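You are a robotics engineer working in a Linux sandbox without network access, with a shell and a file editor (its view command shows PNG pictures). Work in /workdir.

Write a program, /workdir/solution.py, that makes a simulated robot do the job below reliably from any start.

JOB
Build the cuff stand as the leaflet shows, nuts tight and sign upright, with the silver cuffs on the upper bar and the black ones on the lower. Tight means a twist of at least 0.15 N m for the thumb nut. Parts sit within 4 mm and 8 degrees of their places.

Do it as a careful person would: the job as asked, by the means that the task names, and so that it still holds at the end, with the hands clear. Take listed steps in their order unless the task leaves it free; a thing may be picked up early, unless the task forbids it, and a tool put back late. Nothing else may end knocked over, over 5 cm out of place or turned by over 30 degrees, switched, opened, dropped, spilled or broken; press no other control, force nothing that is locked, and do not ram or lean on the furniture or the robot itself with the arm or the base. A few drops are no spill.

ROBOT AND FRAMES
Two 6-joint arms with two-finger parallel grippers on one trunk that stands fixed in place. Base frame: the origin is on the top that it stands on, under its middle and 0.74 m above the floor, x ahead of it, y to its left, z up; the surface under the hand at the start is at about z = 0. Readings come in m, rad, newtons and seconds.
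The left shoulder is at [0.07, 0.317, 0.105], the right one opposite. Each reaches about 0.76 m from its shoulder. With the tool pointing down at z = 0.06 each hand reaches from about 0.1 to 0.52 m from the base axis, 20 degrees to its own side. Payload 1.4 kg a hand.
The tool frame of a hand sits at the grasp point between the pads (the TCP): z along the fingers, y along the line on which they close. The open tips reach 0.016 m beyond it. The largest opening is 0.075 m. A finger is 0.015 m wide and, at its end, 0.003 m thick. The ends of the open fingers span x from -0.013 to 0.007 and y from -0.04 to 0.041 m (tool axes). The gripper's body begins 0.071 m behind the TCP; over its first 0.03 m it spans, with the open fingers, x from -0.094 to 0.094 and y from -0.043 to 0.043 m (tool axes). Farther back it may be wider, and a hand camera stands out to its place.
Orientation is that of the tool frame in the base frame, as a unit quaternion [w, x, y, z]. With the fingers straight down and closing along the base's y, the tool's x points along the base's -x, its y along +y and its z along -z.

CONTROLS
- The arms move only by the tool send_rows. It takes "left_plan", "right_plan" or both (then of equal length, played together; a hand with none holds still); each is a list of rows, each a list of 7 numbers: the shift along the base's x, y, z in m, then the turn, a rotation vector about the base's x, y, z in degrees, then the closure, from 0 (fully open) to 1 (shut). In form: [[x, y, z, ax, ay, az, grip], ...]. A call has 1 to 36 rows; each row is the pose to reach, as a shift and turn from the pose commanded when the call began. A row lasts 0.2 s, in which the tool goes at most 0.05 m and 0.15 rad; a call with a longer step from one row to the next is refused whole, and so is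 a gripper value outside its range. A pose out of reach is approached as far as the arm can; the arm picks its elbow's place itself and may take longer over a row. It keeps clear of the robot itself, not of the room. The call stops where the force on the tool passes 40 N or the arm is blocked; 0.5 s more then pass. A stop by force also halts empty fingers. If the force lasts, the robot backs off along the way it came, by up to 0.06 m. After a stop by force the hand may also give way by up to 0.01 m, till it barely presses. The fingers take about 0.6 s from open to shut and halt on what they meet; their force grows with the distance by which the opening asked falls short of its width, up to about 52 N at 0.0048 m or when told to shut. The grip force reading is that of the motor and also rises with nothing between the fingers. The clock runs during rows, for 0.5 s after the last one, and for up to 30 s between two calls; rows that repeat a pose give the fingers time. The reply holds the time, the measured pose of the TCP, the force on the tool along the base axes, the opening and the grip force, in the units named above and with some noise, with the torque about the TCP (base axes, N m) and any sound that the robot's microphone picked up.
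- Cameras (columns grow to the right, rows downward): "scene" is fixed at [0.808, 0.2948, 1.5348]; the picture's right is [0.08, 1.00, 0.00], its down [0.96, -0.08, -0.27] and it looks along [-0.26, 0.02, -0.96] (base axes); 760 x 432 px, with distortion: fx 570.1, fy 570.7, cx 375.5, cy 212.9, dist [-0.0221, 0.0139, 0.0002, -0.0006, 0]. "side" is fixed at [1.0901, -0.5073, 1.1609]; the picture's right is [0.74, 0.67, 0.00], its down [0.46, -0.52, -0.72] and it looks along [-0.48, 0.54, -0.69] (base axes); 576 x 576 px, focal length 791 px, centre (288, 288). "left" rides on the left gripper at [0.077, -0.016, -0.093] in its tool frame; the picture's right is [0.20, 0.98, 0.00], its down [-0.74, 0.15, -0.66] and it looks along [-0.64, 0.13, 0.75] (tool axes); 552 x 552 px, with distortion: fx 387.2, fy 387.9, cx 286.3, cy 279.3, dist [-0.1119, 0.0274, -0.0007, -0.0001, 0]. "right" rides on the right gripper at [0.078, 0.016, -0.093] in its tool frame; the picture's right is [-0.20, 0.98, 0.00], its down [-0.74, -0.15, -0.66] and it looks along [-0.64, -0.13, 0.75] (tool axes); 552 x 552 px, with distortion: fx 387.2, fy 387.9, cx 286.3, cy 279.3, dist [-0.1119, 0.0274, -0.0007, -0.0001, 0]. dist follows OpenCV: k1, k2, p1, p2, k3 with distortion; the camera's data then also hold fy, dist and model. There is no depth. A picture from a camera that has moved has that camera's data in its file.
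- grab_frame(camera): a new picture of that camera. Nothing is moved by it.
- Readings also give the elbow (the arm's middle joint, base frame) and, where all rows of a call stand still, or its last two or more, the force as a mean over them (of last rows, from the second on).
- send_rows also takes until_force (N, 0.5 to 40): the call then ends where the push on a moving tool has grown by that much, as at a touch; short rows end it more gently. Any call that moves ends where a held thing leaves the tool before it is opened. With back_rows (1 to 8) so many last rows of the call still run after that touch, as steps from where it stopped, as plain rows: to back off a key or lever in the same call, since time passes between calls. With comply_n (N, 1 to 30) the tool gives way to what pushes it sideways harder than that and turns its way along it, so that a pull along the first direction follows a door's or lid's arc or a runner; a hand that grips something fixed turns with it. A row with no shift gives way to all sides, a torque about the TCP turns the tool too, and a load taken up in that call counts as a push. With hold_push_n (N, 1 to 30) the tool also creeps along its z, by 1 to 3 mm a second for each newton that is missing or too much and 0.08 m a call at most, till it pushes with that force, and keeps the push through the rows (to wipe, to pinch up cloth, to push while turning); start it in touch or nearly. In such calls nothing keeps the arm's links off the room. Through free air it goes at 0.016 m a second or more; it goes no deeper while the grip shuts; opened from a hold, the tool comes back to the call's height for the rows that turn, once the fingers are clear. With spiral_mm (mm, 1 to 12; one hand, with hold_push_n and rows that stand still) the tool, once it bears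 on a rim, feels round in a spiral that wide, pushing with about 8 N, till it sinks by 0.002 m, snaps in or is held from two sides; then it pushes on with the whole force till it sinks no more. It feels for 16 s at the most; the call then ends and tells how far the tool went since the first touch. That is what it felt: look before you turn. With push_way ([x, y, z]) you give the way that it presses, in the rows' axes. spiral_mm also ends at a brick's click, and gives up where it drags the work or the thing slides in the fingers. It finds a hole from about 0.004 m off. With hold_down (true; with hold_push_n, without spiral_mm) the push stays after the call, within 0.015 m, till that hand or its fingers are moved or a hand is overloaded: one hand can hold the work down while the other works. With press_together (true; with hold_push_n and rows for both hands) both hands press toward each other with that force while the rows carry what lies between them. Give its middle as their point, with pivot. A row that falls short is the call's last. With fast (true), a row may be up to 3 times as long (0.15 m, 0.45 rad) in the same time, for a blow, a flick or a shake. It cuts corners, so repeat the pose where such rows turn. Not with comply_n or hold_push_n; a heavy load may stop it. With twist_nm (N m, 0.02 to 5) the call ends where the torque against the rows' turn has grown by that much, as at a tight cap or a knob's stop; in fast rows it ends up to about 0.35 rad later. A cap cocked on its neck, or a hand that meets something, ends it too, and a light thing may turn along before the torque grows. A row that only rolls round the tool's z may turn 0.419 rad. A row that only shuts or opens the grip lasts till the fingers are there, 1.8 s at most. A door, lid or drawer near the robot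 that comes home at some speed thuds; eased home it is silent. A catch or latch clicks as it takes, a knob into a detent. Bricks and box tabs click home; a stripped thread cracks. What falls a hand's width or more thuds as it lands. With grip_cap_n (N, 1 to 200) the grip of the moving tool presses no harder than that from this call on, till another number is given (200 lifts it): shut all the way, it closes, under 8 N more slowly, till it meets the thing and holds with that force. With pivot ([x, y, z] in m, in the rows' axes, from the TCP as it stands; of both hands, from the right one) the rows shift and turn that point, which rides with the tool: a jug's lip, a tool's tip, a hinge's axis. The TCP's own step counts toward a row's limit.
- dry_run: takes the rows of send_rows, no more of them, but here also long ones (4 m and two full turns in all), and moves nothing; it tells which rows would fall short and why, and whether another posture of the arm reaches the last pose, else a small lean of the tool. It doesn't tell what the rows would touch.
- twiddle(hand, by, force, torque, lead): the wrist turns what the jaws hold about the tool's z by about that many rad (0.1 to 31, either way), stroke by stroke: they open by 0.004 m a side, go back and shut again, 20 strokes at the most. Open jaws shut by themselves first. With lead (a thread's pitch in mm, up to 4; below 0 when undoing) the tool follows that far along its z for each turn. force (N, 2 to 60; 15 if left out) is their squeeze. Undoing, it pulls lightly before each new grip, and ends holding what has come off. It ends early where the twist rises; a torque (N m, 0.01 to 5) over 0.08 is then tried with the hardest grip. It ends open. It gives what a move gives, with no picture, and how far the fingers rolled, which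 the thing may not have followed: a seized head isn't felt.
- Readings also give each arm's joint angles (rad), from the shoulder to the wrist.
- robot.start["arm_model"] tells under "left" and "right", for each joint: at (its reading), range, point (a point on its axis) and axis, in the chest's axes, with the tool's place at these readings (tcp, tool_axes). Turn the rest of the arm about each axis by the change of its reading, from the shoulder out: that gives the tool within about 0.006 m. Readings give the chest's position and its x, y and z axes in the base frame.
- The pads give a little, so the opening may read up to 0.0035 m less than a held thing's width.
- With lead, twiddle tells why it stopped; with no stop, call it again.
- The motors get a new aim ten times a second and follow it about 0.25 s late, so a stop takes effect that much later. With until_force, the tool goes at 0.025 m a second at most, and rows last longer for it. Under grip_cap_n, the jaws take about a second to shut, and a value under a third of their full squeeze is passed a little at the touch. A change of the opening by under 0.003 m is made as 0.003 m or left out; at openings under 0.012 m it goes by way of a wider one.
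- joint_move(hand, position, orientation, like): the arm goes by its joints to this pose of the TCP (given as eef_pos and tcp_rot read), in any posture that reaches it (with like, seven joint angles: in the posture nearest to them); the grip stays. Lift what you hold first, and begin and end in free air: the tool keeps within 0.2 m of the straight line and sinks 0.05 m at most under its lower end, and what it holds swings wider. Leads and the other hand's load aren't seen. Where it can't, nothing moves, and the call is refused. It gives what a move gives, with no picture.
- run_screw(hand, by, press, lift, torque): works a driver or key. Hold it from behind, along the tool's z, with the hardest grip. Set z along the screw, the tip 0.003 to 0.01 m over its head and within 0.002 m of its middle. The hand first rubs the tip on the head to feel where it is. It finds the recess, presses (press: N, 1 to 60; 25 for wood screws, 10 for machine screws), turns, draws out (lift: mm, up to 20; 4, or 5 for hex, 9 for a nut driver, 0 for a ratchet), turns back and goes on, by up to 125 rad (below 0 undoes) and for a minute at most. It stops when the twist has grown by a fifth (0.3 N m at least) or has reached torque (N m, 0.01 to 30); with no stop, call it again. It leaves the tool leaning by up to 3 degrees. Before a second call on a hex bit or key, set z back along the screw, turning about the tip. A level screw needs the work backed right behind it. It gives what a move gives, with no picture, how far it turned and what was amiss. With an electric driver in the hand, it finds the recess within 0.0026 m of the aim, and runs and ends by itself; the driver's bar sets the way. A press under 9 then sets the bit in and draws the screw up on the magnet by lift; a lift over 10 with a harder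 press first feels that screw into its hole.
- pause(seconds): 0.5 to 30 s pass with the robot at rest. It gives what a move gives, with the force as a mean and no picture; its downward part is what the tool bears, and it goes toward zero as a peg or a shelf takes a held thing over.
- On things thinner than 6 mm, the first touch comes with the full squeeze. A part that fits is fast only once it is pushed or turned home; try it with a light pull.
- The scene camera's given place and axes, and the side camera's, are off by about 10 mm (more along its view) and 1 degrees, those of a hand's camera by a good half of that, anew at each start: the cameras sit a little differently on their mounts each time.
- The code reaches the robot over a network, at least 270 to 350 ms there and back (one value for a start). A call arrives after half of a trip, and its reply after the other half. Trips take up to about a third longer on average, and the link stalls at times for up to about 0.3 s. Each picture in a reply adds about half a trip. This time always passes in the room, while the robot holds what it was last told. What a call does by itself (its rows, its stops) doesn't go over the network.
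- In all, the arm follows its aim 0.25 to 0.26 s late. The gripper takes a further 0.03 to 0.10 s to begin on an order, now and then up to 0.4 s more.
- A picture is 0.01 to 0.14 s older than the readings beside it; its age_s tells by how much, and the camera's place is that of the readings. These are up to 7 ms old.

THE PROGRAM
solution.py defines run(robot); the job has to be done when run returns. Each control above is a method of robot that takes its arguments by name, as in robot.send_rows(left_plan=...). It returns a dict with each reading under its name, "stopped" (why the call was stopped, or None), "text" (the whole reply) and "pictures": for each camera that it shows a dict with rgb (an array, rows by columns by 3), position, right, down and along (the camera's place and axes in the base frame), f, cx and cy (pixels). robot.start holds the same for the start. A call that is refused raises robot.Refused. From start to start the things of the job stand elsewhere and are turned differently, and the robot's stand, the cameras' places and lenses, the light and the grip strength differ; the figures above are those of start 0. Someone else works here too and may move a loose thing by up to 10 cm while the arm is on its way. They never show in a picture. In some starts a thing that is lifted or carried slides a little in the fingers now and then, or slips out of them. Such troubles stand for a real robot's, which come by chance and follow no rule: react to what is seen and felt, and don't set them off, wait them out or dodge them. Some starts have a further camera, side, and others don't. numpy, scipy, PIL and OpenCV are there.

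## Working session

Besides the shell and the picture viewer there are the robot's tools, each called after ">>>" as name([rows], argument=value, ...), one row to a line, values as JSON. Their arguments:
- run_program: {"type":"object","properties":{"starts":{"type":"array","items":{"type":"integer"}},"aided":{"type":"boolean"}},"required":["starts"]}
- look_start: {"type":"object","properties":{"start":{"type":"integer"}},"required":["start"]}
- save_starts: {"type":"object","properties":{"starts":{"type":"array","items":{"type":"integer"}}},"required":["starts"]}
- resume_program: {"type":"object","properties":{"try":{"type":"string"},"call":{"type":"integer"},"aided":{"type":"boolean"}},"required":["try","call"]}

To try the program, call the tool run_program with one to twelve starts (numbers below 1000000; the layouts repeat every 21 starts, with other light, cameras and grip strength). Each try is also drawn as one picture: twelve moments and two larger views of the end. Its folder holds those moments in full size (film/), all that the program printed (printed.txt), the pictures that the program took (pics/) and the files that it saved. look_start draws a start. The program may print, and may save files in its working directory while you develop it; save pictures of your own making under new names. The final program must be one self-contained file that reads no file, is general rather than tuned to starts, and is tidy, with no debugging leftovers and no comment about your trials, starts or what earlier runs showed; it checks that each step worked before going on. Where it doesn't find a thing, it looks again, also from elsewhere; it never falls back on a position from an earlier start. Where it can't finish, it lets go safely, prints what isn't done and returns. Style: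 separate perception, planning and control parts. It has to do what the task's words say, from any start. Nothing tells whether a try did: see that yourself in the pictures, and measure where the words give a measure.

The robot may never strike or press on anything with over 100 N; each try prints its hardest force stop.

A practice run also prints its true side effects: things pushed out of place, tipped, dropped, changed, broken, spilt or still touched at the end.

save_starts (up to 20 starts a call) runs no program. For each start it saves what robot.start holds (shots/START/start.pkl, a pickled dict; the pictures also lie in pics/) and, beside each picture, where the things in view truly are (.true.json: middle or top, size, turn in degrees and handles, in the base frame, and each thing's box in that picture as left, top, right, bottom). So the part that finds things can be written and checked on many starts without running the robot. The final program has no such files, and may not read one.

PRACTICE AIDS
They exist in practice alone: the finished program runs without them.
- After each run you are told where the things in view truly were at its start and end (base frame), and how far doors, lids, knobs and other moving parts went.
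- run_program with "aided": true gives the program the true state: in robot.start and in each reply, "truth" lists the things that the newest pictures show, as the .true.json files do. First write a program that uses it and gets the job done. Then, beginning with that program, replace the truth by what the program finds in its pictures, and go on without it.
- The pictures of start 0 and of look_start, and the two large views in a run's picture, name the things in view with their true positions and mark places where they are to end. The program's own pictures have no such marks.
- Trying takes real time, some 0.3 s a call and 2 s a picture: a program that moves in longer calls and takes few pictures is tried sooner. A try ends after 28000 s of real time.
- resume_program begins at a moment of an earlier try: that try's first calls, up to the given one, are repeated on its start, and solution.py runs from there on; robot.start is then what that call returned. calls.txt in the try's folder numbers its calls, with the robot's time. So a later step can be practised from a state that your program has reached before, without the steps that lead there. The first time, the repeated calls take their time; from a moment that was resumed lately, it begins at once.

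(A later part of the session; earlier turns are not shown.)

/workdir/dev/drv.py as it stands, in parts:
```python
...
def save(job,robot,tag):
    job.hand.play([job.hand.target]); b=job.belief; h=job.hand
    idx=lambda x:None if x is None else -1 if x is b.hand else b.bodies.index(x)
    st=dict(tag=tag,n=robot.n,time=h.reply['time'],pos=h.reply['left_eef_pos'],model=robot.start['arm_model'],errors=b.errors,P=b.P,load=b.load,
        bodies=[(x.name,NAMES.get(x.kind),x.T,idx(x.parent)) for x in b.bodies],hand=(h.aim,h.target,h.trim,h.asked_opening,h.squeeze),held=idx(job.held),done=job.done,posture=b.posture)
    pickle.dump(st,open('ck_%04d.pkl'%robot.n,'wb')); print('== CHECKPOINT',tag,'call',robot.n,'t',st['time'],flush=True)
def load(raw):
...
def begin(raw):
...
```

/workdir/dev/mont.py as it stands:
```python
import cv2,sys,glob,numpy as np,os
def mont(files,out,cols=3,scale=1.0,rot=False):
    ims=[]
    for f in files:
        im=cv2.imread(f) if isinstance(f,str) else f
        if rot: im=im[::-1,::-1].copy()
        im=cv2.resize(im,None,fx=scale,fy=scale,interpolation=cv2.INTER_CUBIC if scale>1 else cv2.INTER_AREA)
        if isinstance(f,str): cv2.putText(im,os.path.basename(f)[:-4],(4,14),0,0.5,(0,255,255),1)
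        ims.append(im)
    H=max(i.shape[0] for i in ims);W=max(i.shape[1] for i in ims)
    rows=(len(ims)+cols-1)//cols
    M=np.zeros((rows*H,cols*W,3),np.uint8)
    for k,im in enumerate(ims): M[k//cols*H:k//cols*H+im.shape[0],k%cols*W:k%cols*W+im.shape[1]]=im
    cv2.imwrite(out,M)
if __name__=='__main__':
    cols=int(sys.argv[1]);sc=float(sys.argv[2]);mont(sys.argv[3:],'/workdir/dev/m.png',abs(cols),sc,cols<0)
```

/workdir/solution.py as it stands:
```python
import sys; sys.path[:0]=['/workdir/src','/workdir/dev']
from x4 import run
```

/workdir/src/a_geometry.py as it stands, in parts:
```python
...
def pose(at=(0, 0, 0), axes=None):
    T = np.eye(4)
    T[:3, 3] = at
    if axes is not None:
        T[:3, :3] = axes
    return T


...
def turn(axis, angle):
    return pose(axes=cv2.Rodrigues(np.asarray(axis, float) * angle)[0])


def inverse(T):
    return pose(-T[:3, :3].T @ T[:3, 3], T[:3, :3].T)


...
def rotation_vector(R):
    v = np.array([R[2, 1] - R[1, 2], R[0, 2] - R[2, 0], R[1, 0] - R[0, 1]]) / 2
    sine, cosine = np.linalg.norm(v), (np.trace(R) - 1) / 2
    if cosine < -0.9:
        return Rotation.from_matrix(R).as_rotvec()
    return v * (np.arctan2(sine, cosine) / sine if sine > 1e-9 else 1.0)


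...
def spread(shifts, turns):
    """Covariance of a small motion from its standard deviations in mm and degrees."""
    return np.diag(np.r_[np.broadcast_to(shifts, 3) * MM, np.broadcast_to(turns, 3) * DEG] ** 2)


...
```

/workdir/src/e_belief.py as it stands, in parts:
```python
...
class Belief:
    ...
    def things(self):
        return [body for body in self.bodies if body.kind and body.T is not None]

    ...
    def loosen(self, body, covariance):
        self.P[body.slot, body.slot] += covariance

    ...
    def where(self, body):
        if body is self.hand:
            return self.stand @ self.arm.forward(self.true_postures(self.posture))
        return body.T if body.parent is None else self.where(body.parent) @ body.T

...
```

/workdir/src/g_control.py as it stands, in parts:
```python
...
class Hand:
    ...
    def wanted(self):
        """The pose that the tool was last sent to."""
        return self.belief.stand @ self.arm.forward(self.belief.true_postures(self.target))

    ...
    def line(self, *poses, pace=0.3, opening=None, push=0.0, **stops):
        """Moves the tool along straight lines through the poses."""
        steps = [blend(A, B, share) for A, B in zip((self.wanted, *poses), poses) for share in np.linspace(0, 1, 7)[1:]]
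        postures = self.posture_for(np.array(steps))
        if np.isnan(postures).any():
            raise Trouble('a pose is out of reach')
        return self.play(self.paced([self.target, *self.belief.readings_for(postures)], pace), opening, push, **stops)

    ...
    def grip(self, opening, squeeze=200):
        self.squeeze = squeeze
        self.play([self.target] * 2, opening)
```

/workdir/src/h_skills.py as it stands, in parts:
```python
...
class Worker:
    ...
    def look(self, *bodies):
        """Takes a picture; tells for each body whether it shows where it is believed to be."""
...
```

```bash
cd /workdir; head -34 runs/023_start13/printed.txt | cut -c1-200; python3 dev/ov.py 23 3 1 $(grep PIC runs/023_start13/printed.txt | awk '{print $2}' | sed -n '2,7p')
```

```text
resumed /workdir/runs/022_start13/ck_0199.pkl nut held [0. 0. 0.]
    PIC 200
      see base True share 0.95 n 80 off [-0.1  0.1  0.1  0.  -0.  -0. ] sd [0.4 0.3 0.3 0.1 0.1 0.1]
      see short post False share 0.45 n 41 off [ 0.1  0.9  0.5 -0.2  0.  -0. ] sd [0.4 1.  0.3 0.5 0.2 0.5]
      see lower bar True share 0.88 n 199 off [-0.   0.1  0.1  0.   0.   0. ] sd [0.8 0.3 0.5 0.4 0.2 0.2]
      see nut True share 0.95 n 70 off [ 0.   0.   0.  -0.   0.1  0. ] sd [0.5 0.3 0.4 0.4 0.3 0.9]
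[ 96.  90.  84.  78.  72.  66.  60.  54.  48.  42.  36.  30.  24.  18.  12.   6.   0.  -6. -12. -18. -24. -30. -36.]
     > 18 rows t 403.0 trail [ 1.1 -1.2  0.4] [ 0.1  0.1 -0.2 -0.1 -0.2 -0.2] F [-4.9, 1.4, -4.0] T [-0.04, -0.05, -0.03] w 0.0228 29.5
    PIC 202
      see short post False share 0.46 n 72 off [ 0.2 -0.4 -0.  -0.2  0.1 -0. ] sd [1.  1.3 0.4 0.5 0.2 0.5]
      see lower bar True share 0.90 n 274 off [ 0.8 -0.7 -0.2 -0.1  0.1 -0.1] sd [0.9 0.7 0.5 0.4 0.2 0.2]
      see nut True share 0.92 n 70 off [ 0.  -0.   0.1 -0.  -0.   0. ] sd [0.5 0.2 0.4 0.4 0.3 0.9]
[('short', [0.344, 0.372, 0.084], 68.0, 0), ('thumb', [0.345, 0.372, 0.169], -105.0, 1)]
[0.34 0.37 0.16]
     > 3 rows t 406.2 trail [ 0.2 -0.5  0.1] [ 0.1  0.4 -0.5  0.5 -0.1 -0.1] F [3.4, 0.9, 1.5] T [-0.05, 0.06, -0.04] w 0.0228 29.2
     > 2 rows t 407.5 trail [ 0.2  0.1 -0. ] [-0.1  0.4 -0.5  0.4 -0.1 -0.1] F [-0.5, -0.2, -2.2] T [-0.08, 0.04, 0.0] w 0.0228 29.6
    PIC 205
      see short post False share 0.57 n 40 off [ 0.1  0.2  0.1  0.2 -0.1 -0. ] sd [0.9 1.2 0.4 0.5 0.2 0.5]
      see lower bar True share 0.90 n 260 off [0.  0.1 0.3 0.  0.  0.1] sd [0.6 0.5 0.4 0.3 0.2 0.1]
      see nut True share 0.90 n 70 off [-0.1  0.  -0.  -0.   0.1  0. ] sd [0.4 0.2 0.3 0.4 0.3 0.9]
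[('short', [0.344, 0.372, 0.084], 68.0, 0), ('thumb', [0.344, 0.371, 0.158], -105.0, 1)]
     > 3 rows t 410.6 trail [-0.6 -0.5 -0.2] [ 0.  -0.1  0.2 -0.1 -0.1 -0.2] F [4.0, 0.5, 1.1] T [0.01, 0.05, -0.03] w 0.0228 29.4
    PIC 207
      see lower bar True share 0.92 n 252 off [-0.  -0.3 -0.  -0.   0.   0. ] sd [0.5 0.4 0.4 0.3 0.1 0.1]
      see nut True share 0.92 n 70 off [-0.1 -0.  -0.   0.   0.1  0. ] sd [0.4 0.2 0.3 0.3 0.3 0.9]
[('short', [0.344, 0.371, 0.084], 68.0, 0), ('thumb', [0.344, 0.371, 0.155], -105.0, 1)]
     > 12 rows t 415.4 trail [-1.3 -0.1 -2.2] [-0.1  0.   0.4  0.1  0.   0.7] F [3.9, 0.0, -0.5] T [0.03, 0.02, 0.07] w 0.0228 29.0
    PIC 209
      see lower bar False share 0.18 n 277 off [-0.  -1.2 -0.7 -0.2  0.1 -0.1] sd [0.7 0.6 0.5 0.3 0.2 0.2]
      see nut True share 0.86 n 70 off [ 0.  -0.  -0.  -0.   0.3  0. ] sd [0.4 0.2 0.3 0.3 0.3 0.9]
[('short', [0.344, 0.371, 0.084], 66.0, 1), ('thumb', [0.344, 0.37, 0.153], -144.0, 1)]
     > 12 rows t 420.1 trail [-2.4 -0.3 -2.7] [ 0.1 -0.1  0.5  0.1  0.4  0.4] F [5.3, 0.3, 2.4] T [-0.03, 0.06, 0.09] w 0.0228 28.8
    PIC 211
      see base True share 0.83 n 70 off [-0.3 -0.3 -0.2  0.   0.1  0. ] sd [0.9 0.8 0.5 0.1 0.1 0.2]
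```

View /workdir/dev/m.png

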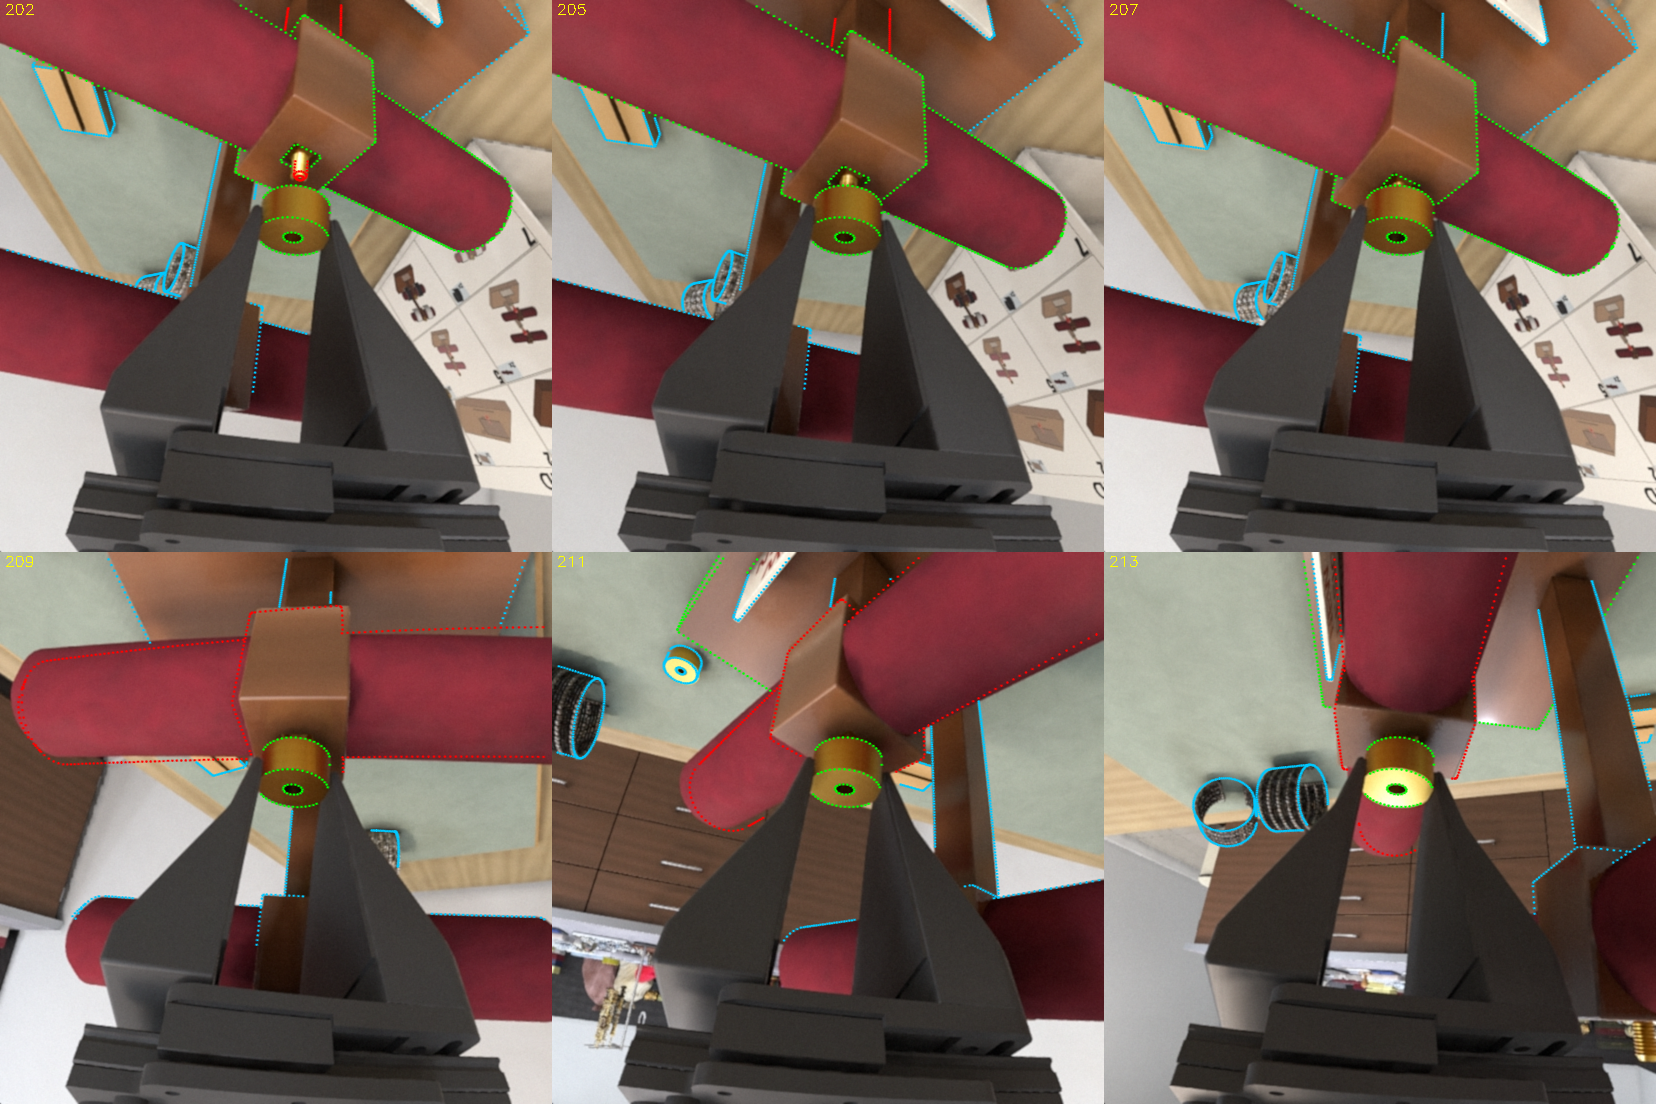

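```bash
cd /workdir; cat > dev/x4.py <<'E'
from drv import *
def run(raw):
    robot,job=begin(raw); b,hand=job.belief,job.hand
    seat=b['short post']; bar=b['lower bar']; nut=[x for x in b.things() if x.kind is NUT and x.parent is seat][0]
    def tz():
        return [(t['name'][:5],t['centre'],t['yaw'],t['tilt']) for t in robot.truth if t['name'] in('thumb nut','short post','stand base') and t['centre'][2]>.02]
    top,G,a0,a1=pickle.load(open('/workdir/dev/way.pkl','rb'))
    t0=time.time()
    for k in range(16):
        b.loosen(nut,spread(1,1)); b.loosen(seat,spread(.1,(.1,.1,1))); job.look(bar,nut); c=b.where(nut)[:3,3]
        print('STROKE',k,(c*1000),tz(),time.time()-t0)
        at=lambda a,z=0: pose(c+[0,0,z])@turn(Z,a)@G
        hand.line(*[at(a) for a in np.linspace(a1,a0,8)],pace=.95,opening=.034)
        hand.grip(0,20)
        hand.line(*[at(a,-.0005) for a in np.linspace(a0,a1,8)],pace=.8,push=1)
        job.look(); print('   held',tz())
        hand.grip(.034)
        if k%4==3: save(job,robot,'stroke%d'%k)
E
```

```text
(no output)
```

>>> resume_program(try="023_start13", call=218, aided=true)

```text
start 13: the program ran to its end; ended at 682 s after 100 calls; force stops 0; side effects: none; picture: runs/024_start13/film.png
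truly, at the start (base frame, m): stand base middle [0.348, 0.412, 0.022], turned 91.0 degrees; short post middle [0.361, 0.64, 0.019], turned -73.0 degrees; velvet bar middle [0.336, 0.086, 0.032], turned 90.0 degrees; black polish cuff middle [0.524, 0.191, 0.04], turned -94.0 degrees; black polish cuff middle [0.535, 0.094, 0.04], turned -34.0 degrees; tall post middle [0.29, 0.682, 0.019], turned -15.0 degrees; velvet bar middle [0.396, 0.142, 0.032], turned 91.0 degrees; silver cuff middle [0.423, 0.725, 0.04], turned 158.0 degrees; silver cuff middle [0.473, 0.822, 0.04], turned 37.0 degrees; cream sign middle [0.502, 0.483, 0.037], turned 91.0 degrees; thumb nut middle [0.557, 0.272, 0.015], turned 175.0 degrees; thumb nut middle [0.462, 0.282, 0.015], turned 133.0 degrees; boxed cuff middle [0.285, -0.295, 0.034], turned 180.0 degrees; green work board middle [0.408, 0.412, 0.005], turned 91.0 degrees; boxed cuff middle [0.285, -0.39, 0.034], turned 180.0 degrees; sign holder middle [0.502, 0.483, 0.016], turned 91.0 degrees
truly, at the end (base frame, m): stand base middle [0.352, 0.392, 0.022], turned -22.0 degrees; short post middle [0.344, 0.372, 0.084], turned 66.0 degrees; velvet bar middle [0.344, 0.372, 0.118], turned 154.0 degrees; black polish cuff middle [0.524, 0.191, 0.04], turned -94.0 degrees; black polish cuff middle [0.535, 0.094, 0.04], turned -34.0 degrees; tall post middle [0.372, 0.44, 0.126], turned -22.0 degrees; velvet bar middle [0.373, 0.441, 0.203], turned 158.0 degrees; silver cuff middle [0.423, 0.725, 0.04], turned 158.0 degrees; silver cuff middle [0.473, 0.822, 0.04], turned 37.0 degrees; cream sign middle [0.329, 0.334, 0.048], turned -22.0 degrees; thumb nut middle [0.344, 0.372, 0.147], turned 65.0 degrees; thumb nut middle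 [0.462, 0.282, 0.015], turned 133.0 degrees; boxed cuff middle [0.285, -0.295, 0.034], turned 180.0 degrees; boxed cuff middle [0.285, -0.39, 0.034], turned 180.0 degrees; green work board middle [0.408, 0.412, 0.005], turned 91.0 degrees; sign holder middle [0.502, 0.483, 0.016], turned 90.0 degrees
.1 2.6]
STROKE 14 [342.28 372.09 149.1 ] [('stand', [0.352, 0.392, 0.022], -22.0, 0), ('short', [0.344, 0.372, 0.084], 65.0, 0), ('thumb', [0.344, 0.372, 0.148], -65.0, 0)] 254.95829796791077
     > 18 rows t 655.9 trail [-0.4 -0.1 -0.2] [-0.1 -0.5  0.5 -0.6 -0.3 -0.5] F [-4.4, -0.3, -2.4] T [0.01, -0.03, 0.02] w 0.0343 0.1
     > 2 rows t 657.8 trail [0.3 0.7 0.3] [-0.1 -0.5  0.5 -0.6  0.1 -0.2] F [-0.4, 0.7, 0.3] T [0.0, 0.01, 0.03] w 0.0228 18.4
     > 21 rows t 663.0 trail [ 0.8  0.2 -0.3] [-0.1 -0.5  0.7 -1.  -0.1  0.7] F [-1.9, -2.6, 0.6] T [0.05, 0.04, 0.11] w 0.0223 19.4
    PIC 310
      see base True share 0.96 n 81 off [-0.6  0.3 -0.1 -0.   0.1 -0. ] sd [0.8 0.8 0.4 0.1 0.1 0.1]
   held [('stand', [0.352, 0.392, 0.022], -22.0, 0), ('short', [0.344, 0.372, 0.084], 65.0, 0), ('thumb', [0.343, 0.372, 0.148], -177.0, 0)]
     > 2 rows t 665.2 trail [ 0.8  0.2 -0.1] [-0.2 -0.2  0.3 -0.5 -0.3  0.4] F [-3.5, -2.6, -3.2] T [-0.02, -0.05, 0.04] w 0.0343 0.1
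    PIC 312
      see fingers None share 0.94 n 107 off [-0.  0.  0. -0.  0.  0.] 
      see base True share 0.95 n 70 off [-0.1  0.1  0.1 -0.  -0.  -0. ] sd [0.5 0.4 0.3 0.1 0.1 0.1]
      see lower bar True share 0.94 n 140 off [-0.2  0.2  0.  -0.1  0.  -0.4] sd [0.4 0.3 0.3 0.2 0.2 1. ]
      see nut True share 0.90 n 102 off [ 0.1  0.1 -0.3 -0.  -0.1 -0.3] sd [1.3 1.1 1.2 1.1 1.1 2.6]
STROKE 15 [342.16 372.21 148.79] [('stand', [0.352, 0.392, 0.022], -22.0, 0), ('short', [0.344, 0.372, 0.084], 65.0, 0), ('thumb', [0.344, 0.372, 0.148], -177.0, 0)] 273.56693410873413
     > 18 rows t 671.2 trail [ 0.8  0.2 -0.2] [-0.  -0.2  0.3 -0.5  0.  -0.2] F [-5.3, 1.0, -3.9] T [-0.08, -0.06, -0.05] w 0.0343 0.0
     > 2 rows t 673.1 trail [0.7 0.7 0.3] [-0.2 -0.2  0.2 -0.5 -0.1 -0.3] F [0.0, 0.3, -0.5] T [-0.01, 0.01, -0.01] w 0.023 18.5
     > 21 rows t 678.2 trail [0.2 0.2 0.5] [-0.2 -0.3  0.3 -0.4 -0.2  0.2] F [-3.7, -3.3, 0.2] T [0.04, -0.08, 0.07] w 0.023 19.2
    PIC 316
      see base True share 0.93 n 87 off [-0.4  0.5  0.1  0.   0.  -0. ] sd [0.8 0.8 0.4 0.1 0.1 0.1]
   held [('stand', [0.352, 0.392, 0.022], -22.0, 0), ('short', [0.343, 0.372, 0.084], 66.0, 1), ('thumb', [0.341, 0.372, 0.148], 65.0, 1)]
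     > 2 rows t 680.4 trail [ 0.2 -0.   0.7] [-0.1 -0.2  0.1 -0.2 -0.2  0.2] F [2.7, 0.1, 1.9] T [0.02, -0.01, -0.02] w 0.0341 0.0
     > 1 rows t 681.5 trail [ 0.1 -0.   0.7] [-0.1 -0.2  0.1 -0.2 -0.2  0.1] F [2.0, 0.7, 1.6] T [-0.03, -0.01, -0.02] w 0.0341 0.0
== CHECKPOINT stroke15 call 318 t 681.5
```

```bash
cd /workdir; grep -v "see \|PIC" runs/024_start13/printed.txt | cut -c1-230
```

```text
resumed /workdir/runs/023_start13/ck_0218.pkl nut on [-0.1 -0.2 -0.1]
STROKE 0 [342.6  371.82 153.71] [('stand', [0.353, 0.392, 0.022], -22.0, 0), ('short', [0.344, 0.372, 0.084], 66.0, 0), ('thumb', [0.344, 0.372, 0.153], 137.0, 0)] 1.7655086517333984
     > 18 rows t 438.2 trail [ 2.2 -1.3  0.2] [ 0.2 -0.1  0.1 -0.5 -0.2  0. ] F [-3.5, 1.7, -1.8] T [-0.04, -0.04, -0.03] w 0.0338 0.1
     > 2 rows t 440.1 trail [ 1.9 -0.2  0.2] [ 0.1 -0.1  0.1 -0.5  0.1  0.2] F [0.6, -0.2, 0.7] T [0.0, 0.01, -0.03] w 0.023 18.7
     > 21 rows t 445.2 trail [ 0.2 -0.5  0.2] [ 0.  -0.4  0.4 -0.6  0.   0.7] F [-2.7, -0.9, -0.3] T [0.01, 0.02, 0.05] w 0.023 17.9
   held [('stand', [0.353, 0.392, 0.022], -22.0, 0), ('short', [0.344, 0.371, 0.084], 66.0, 1), ('thumb', [0.343, 0.371, 0.152], 18.0, 1)]
     > 2 rows t 447.3 trail [ 0.6 -0.6 -0.1] [ 0.2 -0.3  0.4 -0.6  0.2  0.6] F [-1.8, -1.7, -1.6] T [0.05, -0.04, 0.05] w 0.0341 0.0
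STROKE 1 [342.49 371.89 153.3 ] [('stand', [0.353, 0.392, 0.022], -22.0, 0), ('short', [0.344, 0.372, 0.084], 66.0, 0), ('thumb', [0.344, 0.372, 0.152], 18.0, 0)] 18.388700485229492
     > 18 rows t 453.3 trail [ 1.5 -1.2  0.9] [ 0.2  0.  -0.2 -0.  -0.1  0.2] F [-4.0, 0.8, -1.7] T [-0.04, -0.03, -0.06] w 0.0341 0.0
     > 2 rows t 455.2 trail [ 1.1 -0.   0.9] [ 0.  -0.  -0.1 -0.1  0.   0.2] F [0.4, -0.2, 0.8] T [-0.01, 0.02, -0.03] w 0.0223 18.9
     > 21 rows t 460.4 trail [ 1.3 -0.3  0.8] [ 0.2 -0.3  0.2 -0.7  0.3  1. ] F [-1.6, -2.9, 0.0] T [-0.03, -0.04, 0.08] w 0.0223 18.1
   held [('stand', [0.353, 0.392, 0.022], -22.0, 0), ('short', [0.344, 0.371, 0.084], 65.0, 0), ('thumb', [0.344, 0.371, 0.152], -102.0, 0)]
     > 2 rows t 462.6 trail [0.8 0.1 0.5] [ 0.1 -0.2  0.1 -0.4  0.1  0.4] F [1.6, -0.3, 0.9] T [0.01, 0.03, 0.04] w 0.0343 0.1
STROKE 2 [342.29 372.03 153.06] [('stand', [0.353, 0.392, 0.022], -22.0, 0), ('short', [0.344, 0.372, 0.084], 65.0, 0), ('thumb', [0.344, 0.372, 0.152], -102.0, 0)] 34.65496635437012
     > 18 rows t 468.4 trail [ 0.7 -0.5 -0.1] [-0.1 -0.2  0.2 -0.4 -0.3 -0.1] F [-4.6, 0.6, -3.5] T [-0.03, 0.0, -0.05] w 0.0343 0.0
     > 2 rows t 470.4 trail [ 0.4  0.3 -0.4] [-0.1 -0.2  0.4 -0.4 -0.   0.1] F [-1.9, 0.3, 0.0] T [0.05, -0.05, 0.04] w 0.0228 17.9
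     > 21 rows t 475.5 trail [ 0.8  0.1 -0.7] [ 0.1 -0.2  0.4 -0.7  0.2  0.8] F [-3.0, -2.0, -0.2] T [0.04, -0.08, 0.1] w 0.0223 19.4
   held [('stand', [0.353, 0.392, 0.022], -22.0, 0), ('short', [0.344, 0.372, 0.084], 65.0, 0), ('thumb', [0.344, 0.372, 0.152], 147.0, 0)]
     > 2 rows t 477.7 trail [0.8 0.3 0.2] [ 0.1 -0.2  0.3 -0.6  0.2  0.5] F [-3.0, -1.6, -2.9] T [0.05, -0.03, 0.02] w 0.0343 0.1
STROKE 3 [342.28 372.04 152.82] [('stand', [0.353, 0.392, 0.022], -22.0, 0), ('short', [0.344, 0.372, 0.084], 65.0, 0), ('thumb', [0.344, 0.372, 0.152], 147.0, 0)] 52.167455434799194
     > 18 rows t 483.8 trail [-0.2 -0.4  0.5] [-0.1 -0.3  0.2 -0.2 -0.3 -0.2] F [-4.4, 0.6, -2.3] T [-0.06, 0.0, -0.05] w 0.0343 0.1
     > 2 rows t 485.8 trail [0.8 0.4 0.3] [-0.1 -0.2  0.1 -0.4 -0.1  0.1] F [-3.0, 0.3, -0.5] T [0.02, -0.07, 0.0] w 0.023 18.4
     > 21 rows t 491.0 trail [1.  0.2 0.4] [ 0.   0.  -0.  -0.3  0.1  0.4] F [-3.0, -3.6, 0.0] T [0.09, -0.06, 0.11] w 0.023 17.7
   held [('stand', [0.353, 0.392, 0.022], -22.0, 0), ('short', [0.344, 0.372, 0.084], 65.0, 1), ('thumb', [0.343, 0.372, 0.151], 29.0, 1)]
     > 2 rows t 493.2 trail [ 1.1 -0.1  1.5] [ 0.1 -0.  -0.2 -0.1  0.1  0.3] F [-2.9, -1.4, -2.4] T [0.02, -0.05, 0.03] w 0.0341 0.1
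     > 1 rows t 494.3 trail [ 1.2 -0.1  1.5] [ 0.1 -0.1 -0.2 -0.2  0.1  0.4] F [-3.0, 0.1, -2.2] T [0.03, -0.05, 0.0] w 0.0341 0.0
== CHECKPOINT stroke3 call 243 t 494.3
STROKE 4 [342.2  371.96 152.46] [('stand', [0.353, 0.392, 0.022], -22.0, 0), ('short', [0.344, 0.372, 0.084], 66.0, 0), ('thumb', [0.344, 0.372, 0.151], 29.0, 0)] 70.85084795951843
     > 18 rows t 500.2 trail [ 1.1 -0.8  0.4] [-0.  -0.1  0.  -0.3 -0.4 -0.2] F [-2.3, 0.5, -1.0] T [-0.06, -0.02, -0.03] w 0.0341 0.0
     > 2 rows t 502.1 trail [ 1.1 -0.1  0.3] [ 0.  -0.2  0.1 -0.3 -0.1  0.2] F [-3.9, -0.3, -0.3] T [0.07, -0.07, -0.01] w 0.023 18.4
     > 21 rows t 507.2 trail [ 1.2 -0.   0. ] [-0.  -0.2  0.3 -0.6 -0.   0.8] F [-3.6, -2.3, 0.3] T [0.04, 0.06, 0.1] w 0.023 18.4
   held [('stand', [0.353, 0.392, 0.022], -22.0, 0), ('short', [0.344, 0.372, 0.084], 65.0, 0), ('thumb', [0.344, 0.371, 0.151], -91.0, 0)]
     > 2 rows t 509.4 trail [0.8 0.5 0.3] [-0.1  0.  -0.1 -0.2 -0.1  0.3] F [1.2, -0.7, -0.7] T [0.0, -0.04, 0.06] w 0.0341 0.0
STROKE 5 [342.26 372.09 152.15] [('stand', [0.353, 0.392, 0.022], -22.0, 0), ('short', [0.344, 0.372, 0.084], 65.0, 0), ('thumb', [0.344, 0.372, 0.151], -91.0, 0)] 88.01022744178772
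     > 18 rows t 515.4 trail [-0.1 -0.3  0.3] [-0.  -0.5  0.4 -0.5 -0.2 -0.4] F [-4.8, 0.8, -3.1] T [-0.06, -0.01, 0.03] w 0.0341 0.1
     > 2 rows t 517.3 trail [0.7 0.7 0.7] [-0.1 -0.4  0.3 -0.5  0.   0. ] F [3.0, 0.2, 3.9] T [-0.05, 0.08, -0.04] w 0.0221 18.0
     > 21 rows t 522.5 trail [ 1.6 -0.6  0.5] [ 0.1 -0.2  0.2 -0.7 -0.1  0.9] F [-3.3, -2.1, 0.1] T [0.0, -0.02, 0.06] w 0.0221 18.0
   held [('stand', [0.353, 0.392, 0.022], -22.0, 0), ('short', [0.344, 0.371, 0.084], 65.0, 0), ('thumb', [0.344, 0.371, 0.151], 150.0, 0)]
     > 2 rows t 524.7 trail [ 1.1 -0.5  0.1] [ 0.  -0.3  0.4 -0.7 -0.1  0.6] F [-0.2, -1.1, -0.8] T [0.02, -0.1, 0.03] w 0.0343 0.0
STROKE 6 [342.15 372.06 151.73] [('stand', [0.353, 0.392, 0.022], -22.0, 0), ('short', [0.344, 0.372, 0.084], 65.0, 0), ('thumb', [0.344, 0.372, 0.151], 150.0, 0)] 105.37579417228699
     > 18 rows t 530.8 trail [ 1.6 -0.5 -0.1] [-0.  -0.2  0.3 -0.7 -0.3 -0.5] F [-3.3, 0.7, -3.1] T [-0.04, -0.02, 0.0] w 0.0343 0.1
     > 2 rows t 532.9 trail [1.2 0.4 0.2] [-0.1 -0.2  0.2 -0.6 -0.  -0.1] F [3.1, 0.0, 1.9] T [-0.06, 0.08, -0.03] w 0.0228 18.0
     > 21 rows t 538.5 trail [ 0.6  0.5 -0.1] [-0.1 -0.3  0.4 -0.7 -0.1  0.3] F [-2.8, -1.9, -0.5] T [0.05, -0.03, 0.09] w 0.0223 19.9
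   held [('stand', [0.352, 0.392, 0.022], -22.0, 0), ('short', [0.344, 0.372, 0.084], 65.0, 0), ('thumb', [0.343, 0.372, 0.15], 39.0, 0)]
     > 2 rows t 540.7 trail [0.3 0.4 0.1] [-0.1 -0.1  0.1 -0.3 -0.   0.2] F [-0.8, -0.2, -0.2] T [0.0, -0.03, 0.0] w 0.0343 0.0
STROKE 7 [342.2  372.05 151.55] [('stand', [0.352, 0.392, 0.022], -22.0, 0), ('short', [0.344, 0.372, 0.084], 65.0, 0), ('thumb', [0.344, 0.372, 0.15], 39.0, 0)] 124.55232906341553
     > 18 rows t 546.9 trail [ 1.5 -0.7  0.4] [ 0.1 -0.2  0.2 -0.5 -0.1 -0.1] F [-2.8, 1.1, -0.9] T [-0.06, -0.01, -0.09] w 0.0343 0.1
     > 2 rows t 548.7 trail [ 0.9  0.2 -0.6] [-0.  -0.3  0.5 -0.7  0.  -0. ] F [-0.6, 0.3, -0.6] T [0.04, -0.02, 0.0] w 0.023 17.3
     > 21 rows t 553.8 trail [-0.1  0.4 -0.3] [-0.  -0.2  0.3 -0.4  0.2  0.5] F [-0.3, -2.0, 0.5] T [0.07, -0.08, 0.07] w 0.023 17.0
   held [('stand', [0.352, 0.392, 0.022], -22.0, 0), ('short', [0.343, 0.372, 0.084], 66.0, 1), ('thumb', [0.342, 0.372, 0.15], -79.0, 1)]
     > 2 rows t 556.0 trail [-0.2  0.9 -0.3] [-0.1 -0.3  0.4 -0.5  0.2  0.2] F [3.2, -0.8, 0.9] T [0.01, -0.04, 0.03] w 0.0341 0.1
     > 1 rows t 557.1 trail [-0.2  0.9 -0.3] [-0.1 -0.3  0.4 -0.5  0.2  0.2] F [2.8, -0.3, 1.2] T [0.04, -0.06, 0.05] w 0.0341 0.1
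== CHECKPOINT stroke7 call 268 t 557.1
STROKE 8 [342.16 372.07 151.27] [('stand', [0.352, 0.392, 0.022], -22.0, 0), ('short', [0.344, 0.372, 0.084], 66.0, 0), ('thumb', [0.344, 0.372, 0.15], -79.0, 0)] 142.83133029937744
     > 18 rows t 563.1 trail [-0.1 -0.2  0.6] [ 0.  -0.4  0.3 -0.3 -0.1 -0.4] F [-5.0, 0.9, -3.4] T [-0.05, -0.07, -0.04] w 0.0341 0.0
     > 2 rows t 565.0 trail [0.9 0.2 0.5] [-0.  -0.1  0.  -0.3 -0.1 -0.1] F [-4.2, 0.0, -0.3] T [0.04, -0.06, 0.04] w 0.023 18.0
     > 21 rows t 570.3 trail [ 1.1 -0.1  0.4] [-0.1 -0.3  0.3 -0.7 -0.1  0.8] F [-3.9, -2.8, 0.0] T [0.03, -0.01, 0.09] w 0.023 18.4
   held [('stand', [0.352, 0.392, 0.022], -22.0, 0), ('short', [0.344, 0.372, 0.084], 65.0, 0), ('thumb', [0.343, 0.371, 0.15], 161.0, 0)]
     > 2 rows t 572.4 trail [ 0.3  0.4 -0.3] [-0.1 -0.1  0.2 -0.3 -0.1  0.2] F [-0.4, -1.0, -0.6] T [0.01, -0.01, -0.03] w 0.0341 0.1
STROKE 9 [342.21 372.05 150.74] [('stand', [0.352, 0.392, 0.022], -22.0, 0), ('short', [0.344, 0.372, 0.084], 65.0, 0), ('thumb', [0.344, 0.372, 0.15], 161.0, 0)] 159.14283275604248
     > 18 rows t 578.5 trail [ 0.9 -0.7 -0.7] [ 0.  -0.2  0.4 -0.6 -0.2 -0.1] F [-4.8, -0.1, -2.8] T [-0.03, -0.03, -0.08] w 0.0341 0.1
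     > 2 rows t 580.4 trail [ 1.3  0.3 -0.4] [ 0.  -0.3  0.5 -0.8  0.1  0.1] F [0.2, 0.4, 1.2] T [0.01, -0.02, -0.03] w 0.0223 18.6
     > 21 rows t 585.5 trail [ 0.7 -0.2 -0.4] [-0.  -0.5  0.7 -0.9 -0.1  0.6] F [-2.2, -2.4, -0.5] T [0.03, -0.01, 0.08] w 0.0223 18.1
   held [('stand', [0.352, 0.392, 0.022], -22.0, 0), ('short', [0.343, 0.372, 0.084], 65.0, 1), ('thumb', [0.343, 0.372, 0.149], 42.0, 1)]
     > 2 rows t 587.8 trail [ 1.4  1.  -0.8] [-0.2  0.2  0.1 -0.4 -0.1  0.2] F [-3.0, -1.2, -3.9] T [-0.03, -0.03, 0.04] w 0.0343 0.0
STROKE 10 [342.36 372.05 150.39] [('stand', [0.352, 0.392, 0.022], -22.0, 0), ('short', [0.344, 0.372, 0.084], 66.0, 0), ('thumb', [0.344, 0.372, 0.149], 42.0, 0)] 177.12701439857483
     > 18 rows t 593.8 trail [-0.1 -1.3  0.8] [ 0.2 -0.6  0.5 -0.5 -0.   0.2] F [-4.4, 0.9, -3.7] T [-0.03, -0.05, -0.09] w 0.0343 0.1
     > 2 rows t 595.7 trail [ 0.6 -0.2  0.5] [ 0.1 -0.3  0.2 -0.3  0.1  0.3] F [-3.5, 0.3, 0.2] T [0.0, -0.03, 0.02] w 0.0228 18.3
     > 21 rows t 600.8 trail [1.4 0.4 0. ] [-0.1 -0.2  0.3 -0.7 -0.2  0.4] F [-1.8, -2.8, 0.2] T [0.06, 0.0, 0.1] w 0.0223 19.5
   held [('stand', [0.352, 0.392, 0.022], -22.0, 0), ('short', [0.344, 0.372, 0.084], 65.0, 0), ('thumb', [0.344, 0.372, 0.149], -69.0, 0)]
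     > 2 rows t 603.0 trail [1.7 0.4 0. ] [ 0.   0.1 -0.1 -0.4  0.   0.4] F [-2.6, -1.2, -2.9] T [0.0, -0.08, 0.04] w 0.0343 0.1
STROKE 11 [342.27 372.14 150.12] [('stand', [0.352, 0.392, 0.022], -22.0, 0), ('short', [0.344, 0.372, 0.084], 65.0, 0), ('thumb', [0.344, 0.372, 0.149], -69.0, 0)] 196.12008047103882
     > 18 rows t 609.0 trail [ 0.4 -0.   0.3] [-0.  -0.3  0.3 -0.4 -0.1 -0.2] F [-4.2, -0.1, -2.1] T [-0.03, -0.02, -0.03] w 0.0343 0.0
     > 2 rows t 610.9 trail [0.8 0.5 0.3] [-0.1 -0.3  0.3 -0.5  0.   0.1] F [3.7, 0.3, 2.8] T [-0.04, 0.05, 0.03] w 0.023 17.7
     > 21 rows t 616.0 trail [ 1.7 -0.8  0.2] [ 0.3  0.  -0.  -0.4  0.1  0.8] F [-1.1, -0.5, 0.0] T [-0.02, -0.08, 0.03] w 0.023 16.9
   held [('stand', [0.352, 0.392, 0.022], -22.0, 0), ('short', [0.344, 0.372, 0.084], 65.0, 0), ('thumb', [0.344, 0.372, 0.149], 173.0, 0)]
     > 2 rows t 618.3 trail [1.  0.3 0. ] [-0.1 -0.1  0.2 -0.4 -0.1  0.1] F [0.0, 0.2, -0.4] T [0.03, -0.01, 0.0] w 0.0341 0.0
     > 1 rows t 619.3 trail [1.1 0.3 0. ] [-0.1 -0.1  0.1 -0.4 -0.1  0.1] F [0.3, -1.1, -0.8] T [0.01, -0.01, 0.0] w 0.0341 0.1
== CHECKPOINT stroke11 call 293 t 619.3
STROKE 12 [342.3  371.99 149.72] [('stand', [0.352, 0.392, 0.022], -22.0, 0), ('short', [0.344, 0.372, 0.084], 65.0, 0), ('thumb', [0.344, 0.372, 0.149], 173.0, 0)] 216.79088020324707
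     > 18 rows t 625.2 trail [-0.4 -0.1 -0.2] [ 0.  -0.6  0.7 -0.7  0.  -0.3] F [-3.3, 1.4, -0.7] T [-0.09, 0.01, -0.06] w 0.0341 0.0
     > 2 rows t 627.1 trail [0.3 0.4 0. ] [-0.1 -0.4  0.5 -0.6  0.  -0.2] F [-2.9, 0.9, -1.1] T [0.01, -0.04, -0.03] w 0.023 18.1
     > 21 rows t 632.2 trail [ 0.4 -0.2  0.1] [ 0.1 -0.5  0.5 -0.7  0.1  0.5] F [-2.6, -3.1, 1.0] T [0.03, -0.06, 0.09] w 0.023 18.3
   held [('stand', [0.352, 0.392, 0.022], -22.0, 0), ('short', [0.343, 0.372, 0.084], 65.0, 1), ('thumb', [0.343, 0.371, 0.148], 54.0, 1)]
     > 2 rows t 634.5 trail [ 0.  -0.7 -0.1] [ 0.2 -0.3  0.3 -0.4  0.2  0.6] F [2.7, 1.2, 2.1] T [0.03, 0.01, 0.02] w 0.0341 0.0
STROKE 13 [342.32 371.9  149.37] [('stand', [0.352, 0.392, 0.022], -22.0, 0), ('short', [0.344, 0.372, 0.084], 66.0, 0), ('thumb', [0.344, 0.372, 0.148], 54.0, 0)] 234.71733736991882
     > 18 rows t 640.5 trail [-0.2  0.2  0.5] [-0.2 -0.6  0.5 -0.6 -0.2 -0.6] F [-4.3, -0.8, -3.6] T [0.0, -0.03, -0.05] w 0.0341 0.0
     > 2 rows t 642.4 trail [0.  1.1 0.5] [-0.2 -0.4  0.4 -0.5  0.  -0.1] F [2.3, 0.8, 2.1] T [-0.03, 0.07, 0.03] w 0.0223 17.8
     > 21 rows t 647.5 trail [1.  0.1 0.7] [-0.1 -0.4  0.4 -0.8 -0.1  0.6] F [4.2, 1.0, 3.8] T [0.05, 0.04, 0.11] w 0.0223 17.6
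   held [('stand', [0.352, 0.392, 0.022], -22.0, 0), ('short', [0.344, 0.372, 0.084], 65.0, 0), ('thumb', [0.343, 0.372, 0.148], -66.0, 0)]
     > 2 rows t 649.8 trail [-0.   1.   0.7] [-0.4 -0.1  0.  -0.1 -0.3  0.1] F [-2.2, -2.9, -3.2] T [0.01, -0.03, 0.02] w 0.0343 0.1
STROKE 14 [342.28 372.09 149.1 ] [('stand', [0.352, 0.392, 0.022], -22.0, 0), ('short', [0.344, 0.372, 0.084], 65.0, 0), ('thumb', [0.344, 0.372, 0.148], -65.0, 0)] 254.95829796791077
     > 18 rows t 655.9 trail [-0.4 -0.1 -0.2] [-0.1 -0.5  0.5 -0.6 -0.3 -0.5] F [-4.4, -0.3, -2.4] T [0.01, -0.03, 0.02] w 0.0343 0.1
     > 2 rows t 657.8 trail [0.3 0.7 0.3] [-0.1 -0.5  0.5 -0.6  0.1 -0.2] F [-0.4, 0.7, 0.3] T [0.0, 0.01, 0.03] w 0.0228 18.4
     > 21 rows t 663.0 trail [ 0.8  0.2 -0.3] [-0.1 -0.5  0.7 -1.  -0.1  0.7] F [-1.9, -2.6, 0.6] T [0.05, 0.04, 0.11] w 0.0223 19.4
   held [('stand', [0.352, 0.392, 0.022], -22.0, 0), ('short', [0.344, 0.372, 0.084], 65.0, 0), ('thumb', [0.343, 0.372, 0.148], -177.0, 0)]
     > 2 rows t 665.2 trail [ 0.8  0.2 -0.1] [-0.2 -0.2  0.3 -0.5 -0.3  0.4] F [-3.5, -2.6, -3.2] T [-0.02, -0.05, 0.04] w 0.0343 0.1
STROKE 15 [342.16 372.21 148.79] [('stand', [0.352, 0.392, 0.022], -22.0, 0), ('short', [0.344, 0.372, 0.084], 65.0, 0), ('thumb', [0.344, 0.372, 0.148], -177.0, 0)] 273.56693410873413
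     > 18 rows t 671.2 trail [ 0.8  0.2 -0.2] [-0.  -0.2  0.3 -0.5  0.  -0.2] F [-5.3, 1.0, -3.9] T [-0.08, -0.06, -0.05] w 0.0343 0.0
     > 2 rows t 673.1 trail [0.7 0.7 0.3] [-0.2 -0.2  0.2 -0.5 -0.1 -0.3] F [0.0, 0.3, -0.5] T [-0.01, 0.01, -0.01] w 0.023 18.5
     > 21 rows t 678.2 trail [0.2 0.2 0.5] [-0.2 -0.3  0.3 -0.4 -0.2  0.2] F [-3.7, -3.3, 0.2] T [0.04, -0.08, 0.07] w 0.023 19.2
   held [('stand', [0.352, 0.392, 0.022], -22.0, 0), ('short', [0.343, 0.372, 0.084], 66.0, 1), ('thumb', [0.341, 0.372, 0.148], 65.0, 1)]
     > 2 rows t 680.4 trail [ 0.2 -0.   0.7] [-0.1 -0.2  0.1 -0.2 -0.2  0.2] F [2.7, 0.1, 1.9] T [0.02, -0.01, -0.02] w 0.0341 0.0
     > 1 rows t 681.5 trail [ 0.1 -0.   0.7] [-0.1 -0.2  0.1 -0.2 -0.2  0.1] F [2.0, 0.7, 1.6] T [-0.03, -0.01, -0.02] w 0.0341 0.0
== CHECKPOINT stroke15 call 318 t 681.5
```

```bash
cd /workdir; for d in runs/007_*; do ls -l --time-style=full-iso $d/pics | sed -n '2p;$p' | awk '{print $7,$9}'; ls -l --time-style=full-iso $d/cal.pkl $d/solution.py| awk '{print $7,$9}'; done; cat > dev/x4.py <<'E'
from drv import *
def run(raw):
    robot,job=begin(raw); b,hand=job.belief,job.hand
    seat=b['short post']; bar=b['lower bar']; nut=[x for x in b.things() if x.kind is NUT and x.parent is seat][0]
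    def tz():
        return [(t['name'][:5],t['centre'][2],t['yaw']) for t in robot.truth if t['name'] in('thumb nut','short post','stand base','velvet bar') and .2>t['centre'][2]>.02]
    top,G,a0,a1=pickle.load(open('/workdir/dev/way.pkl','rb'))
    for k in range(4):
        b.loosen(nut,spread(1,1)); b.loosen(seat,spread(.1,(.1,.1,1))); job.look(bar,nut); c=b.where(nut)[:3,3]
        print('STROKE',k,(c*1000),(inverse(b.where(bar))@b.where(nut))[:3,3]*1000,tz())
        at=lambda a,z=0: pose(c+[0,0,z])@turn(Z,a)@G
        hand.line(*[at(a) for a in np.linspace(a1,a0,8)],pace=.95,opening=.034)
        hand.grip(0,20)
        for a in np.linspace(a0,a1,7)[1:]:
            hand.line(at(a+10*DEG,-.0005),at(a,-.0005),pace=.8,push=1)
            print('   lag',rotation_vector(hand.wanted[:3,:3]@hand.T[:3,:3].T)/DEG,tz())
        job.look(); print('   held',tz())
        hand.grip(.034)
        save(job,robot,'stroke%d'%k)
E
```

```text
00:00:00.000000000 000_left.json
00:00:00.000000000 120_left.png
03:38:07.148343040 runs/007_start12/cal.pkl
03:36:37.198054418 runs/007_start12/solution.py
00:00:00.000000000 000_left.json
00:00:00.000000000 120_left.png
03:38:00.204343352 runs/007_start19/cal.pkl
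03:36:37.699237910 runs/007_start19/solution.py
00:00:00.000000000 000_left.json
00:00:00.000000000 120_left.png
03:38:03.384343210 runs/007_start3/cal.pkl
03:36:36.199625467 runs/007_start3/solution.py
```

>>> resume_program(try="024_start13", call=318, aided=true)

```text
start 13: the program crashed; ended at 764 s after 42 calls; force stops 0; side effects: cs nut0 is still touched; picture: runs/025_start13/film.png
truly, at the start (base frame, m): stand base middle [0.348, 0.412, 0.022], turned 91.0 degrees; short post middle [0.361, 0.64, 0.019], turned -73.0 degrees; velvet bar middle [0.336, 0.086, 0.032], turned 90.0 degrees; black polish cuff middle [0.524, 0.191, 0.04], turned -94.0 degrees; black polish cuff middle [0.535, 0.094, 0.04], turned -34.0 degrees; tall post middle [0.29, 0.682, 0.019], turned -15.0 degrees; velvet bar middle [0.396, 0.142, 0.032], turned 91.0 degrees; silver cuff middle [0.423, 0.725, 0.04], turned 158.0 degrees; silver cuff middle [0.473, 0.822, 0.04], turned 37.0 degrees; cream sign middle [0.502, 0.483, 0.037], turned 91.0 degrees; thumb nut middle [0.557, 0.272, 0.015], turned 175.0 degrees; thumb nut middle [0.462, 0.282, 0.015], turned 133.0 degrees; boxed cuff middle [0.285, -0.295, 0.034], turned 180.0 degrees; green work board middle [0.408, 0.412, 0.005], turned 91.0 degrees; boxed cuff middle [0.285, -0.39, 0.034], turned 180.0 degrees; sign holder middle [0.502, 0.483, 0.016], turned 91.0 degrees
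truly, at the end (base frame, m): stand base middle [0.352, 0.392, 0.022], turned -23.0 degrees; short post middle [0.34, 0.37, 0.084], turned 67.0 degrees; velvet bar middle [0.338, 0.368, 0.119], turned 155.0 degrees; black polish cuff middle [0.524, 0.191, 0.04], turned -94.0 degrees; black polish cuff middle [0.535, 0.094, 0.04], turned -34.0 degrees; tall post middle [0.372, 0.44, 0.126], turned -22.0 degrees; velvet bar middle [0.373, 0.44, 0.203], turned 158.0 degrees; silver cuff middle [0.423, 0.725, 0.04], turned 158.0 degrees; silver cuff middle [0.473, 0.822, 0.04], turned 37.0 degrees; cream sign middle [0.329, 0.334, 0.048], turned -22.0 degrees; thumb nut middle [0.337, 0.367, 0.147], turned -145.0 degrees; thumb nut middle [0.462, 0.282, 0.015], turned 133.0 degrees; boxed cuff middle [0.285, -0.295, 0.034], turned 180.0 degrees; green work board middle [0.408, 0.412, 0.005], turned 91.0 degrees; boxed cuff middle [0.285, -0.39, 0.034], turned 180.0 degrees; sign holder middle [0.502, 0.483, 0.016], turned 90.0 degrees
hare 0.93 n 107 off [-0. -0.  0. -0.  0.  0.] 
      see base True share 0.95 n 76 off [-0.2  0.2  0.2 -0.  -0.  -0. ] sd [0.5 0.5 0.3 0.1 0.1 0.1]
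      see lower bar True share 0.93 n 135 off [-0.2  0.1  0.   0.   0.   0. ] sd [0.4 0.3 0.3 0.2 0.2 1. ]
      see nut True share 0.93 n 82 off [ 0.1 -0.  -0.1  0.  -0.1 -0.2] sd [1.3 1.1 1.2 1.1 1.1 2.6]
STROKE 3 [341.96 372.35 148.01] [-1.39 -0.42 29.73] [('stand', 0.022, -23.0), ('short', 0.084, 65.0), ('velve', 0.118, 153.0), ('thumb', 0.147, -147.0)]
     > 18 rows t 756.2 trail [ 0.4 -0.2 -0.5] [-0.2 -0.4  0.5 -0.7 -0.4 -0.5] F [-5.1, 1.1, -4.0] T [-0.04, -0.06, -0.03] w 0.0338 0.0
     > 2 rows t 758.2 trail [0.8 0.3 0. ] [-0.  -0.4  0.5 -0.7  0.   0. ] F [4.4, 0.2, 2.8] T [-0.07, 0.08, -0.01] w 0.023 17.9
     > 5 rows t 760.6 trail [1.9 2.3 0.1] [-0.1 -0.1  0.2 -0.6  0.6  0.7] F [3.0, -0.8, 2.9] T [0.03, 0.02, 0.11] w 0.0221 18.2
   lag [-0.55  0.69 -0.89] [('stand', 0.022, -23.0), ('short', 0.084, 65.0), ('velve', 0.118, 152.0), ('thumb', 0.147, -147.0)]
     > 5 rows t 762.6 trail [3.9 3.1 1.5] [ 0.  -0.3  0.4 -1.4  1.   0.7] F [4.3, -0.5, 1.6] T [0.06, -0.04, 0.08] w 0.0197 5.7
   lag [-0.95  1.41 -0.99] [('stand', 0.022, -23.0), ('short', 0.084, 67.0), ('velve', 0.118, 155.0), ('thumb', 0.147, -145.0)]
     > 5 rows t 764.2 trail [7.2 3.8 3.7] [ 0.7  0.  -0.1 -1.7  3.   5.1] F [2.2, 0.5, 1.0] T [-0.04, -0.04, -0.02] w 0.0007 0.3 stopped in row 4 (left hand): the held thing left the tool; the commanded pose is now the measured one
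Traceback (most recent call last):
  File "/workdir/dev/x4.py", line 15, in run
    hand.line(at(a+10*DEG,-.0005),at(a,-.0005),pace=.8,push=1)
    ~~~~~~~~~^^^^^^^^^^^^^^^^^^^^^^^^^^^^^^^^^^^^^^^^^^^^^^^^^
  File "/workdir/src/g_control.py", line 93, in line
    return self.play(self.paced([self.target, *self.belief.readings_for(postures)], pace), opening, push, **stops)
           ~~~~~~~~~^^^^^^^^^^^^^^^^^^^^^^^^^^^^^^^^^^^^^^^^^^^^^^^^^^^^^^^^^^^^^^^^^^^^^^^^^^^^^^^^^^^^^^^^^^^^^^
  File "/workdir/src/g_control.py", line 66, in play
    raise Trouble(f"the arm was stopped ({reply['stopped'] or 'out of reach'})")
a_geometry.Trouble: the arm was stopped (stopped in row 4 (left hand): the held thing left the tool; the commanded pose is now the measured one)
```

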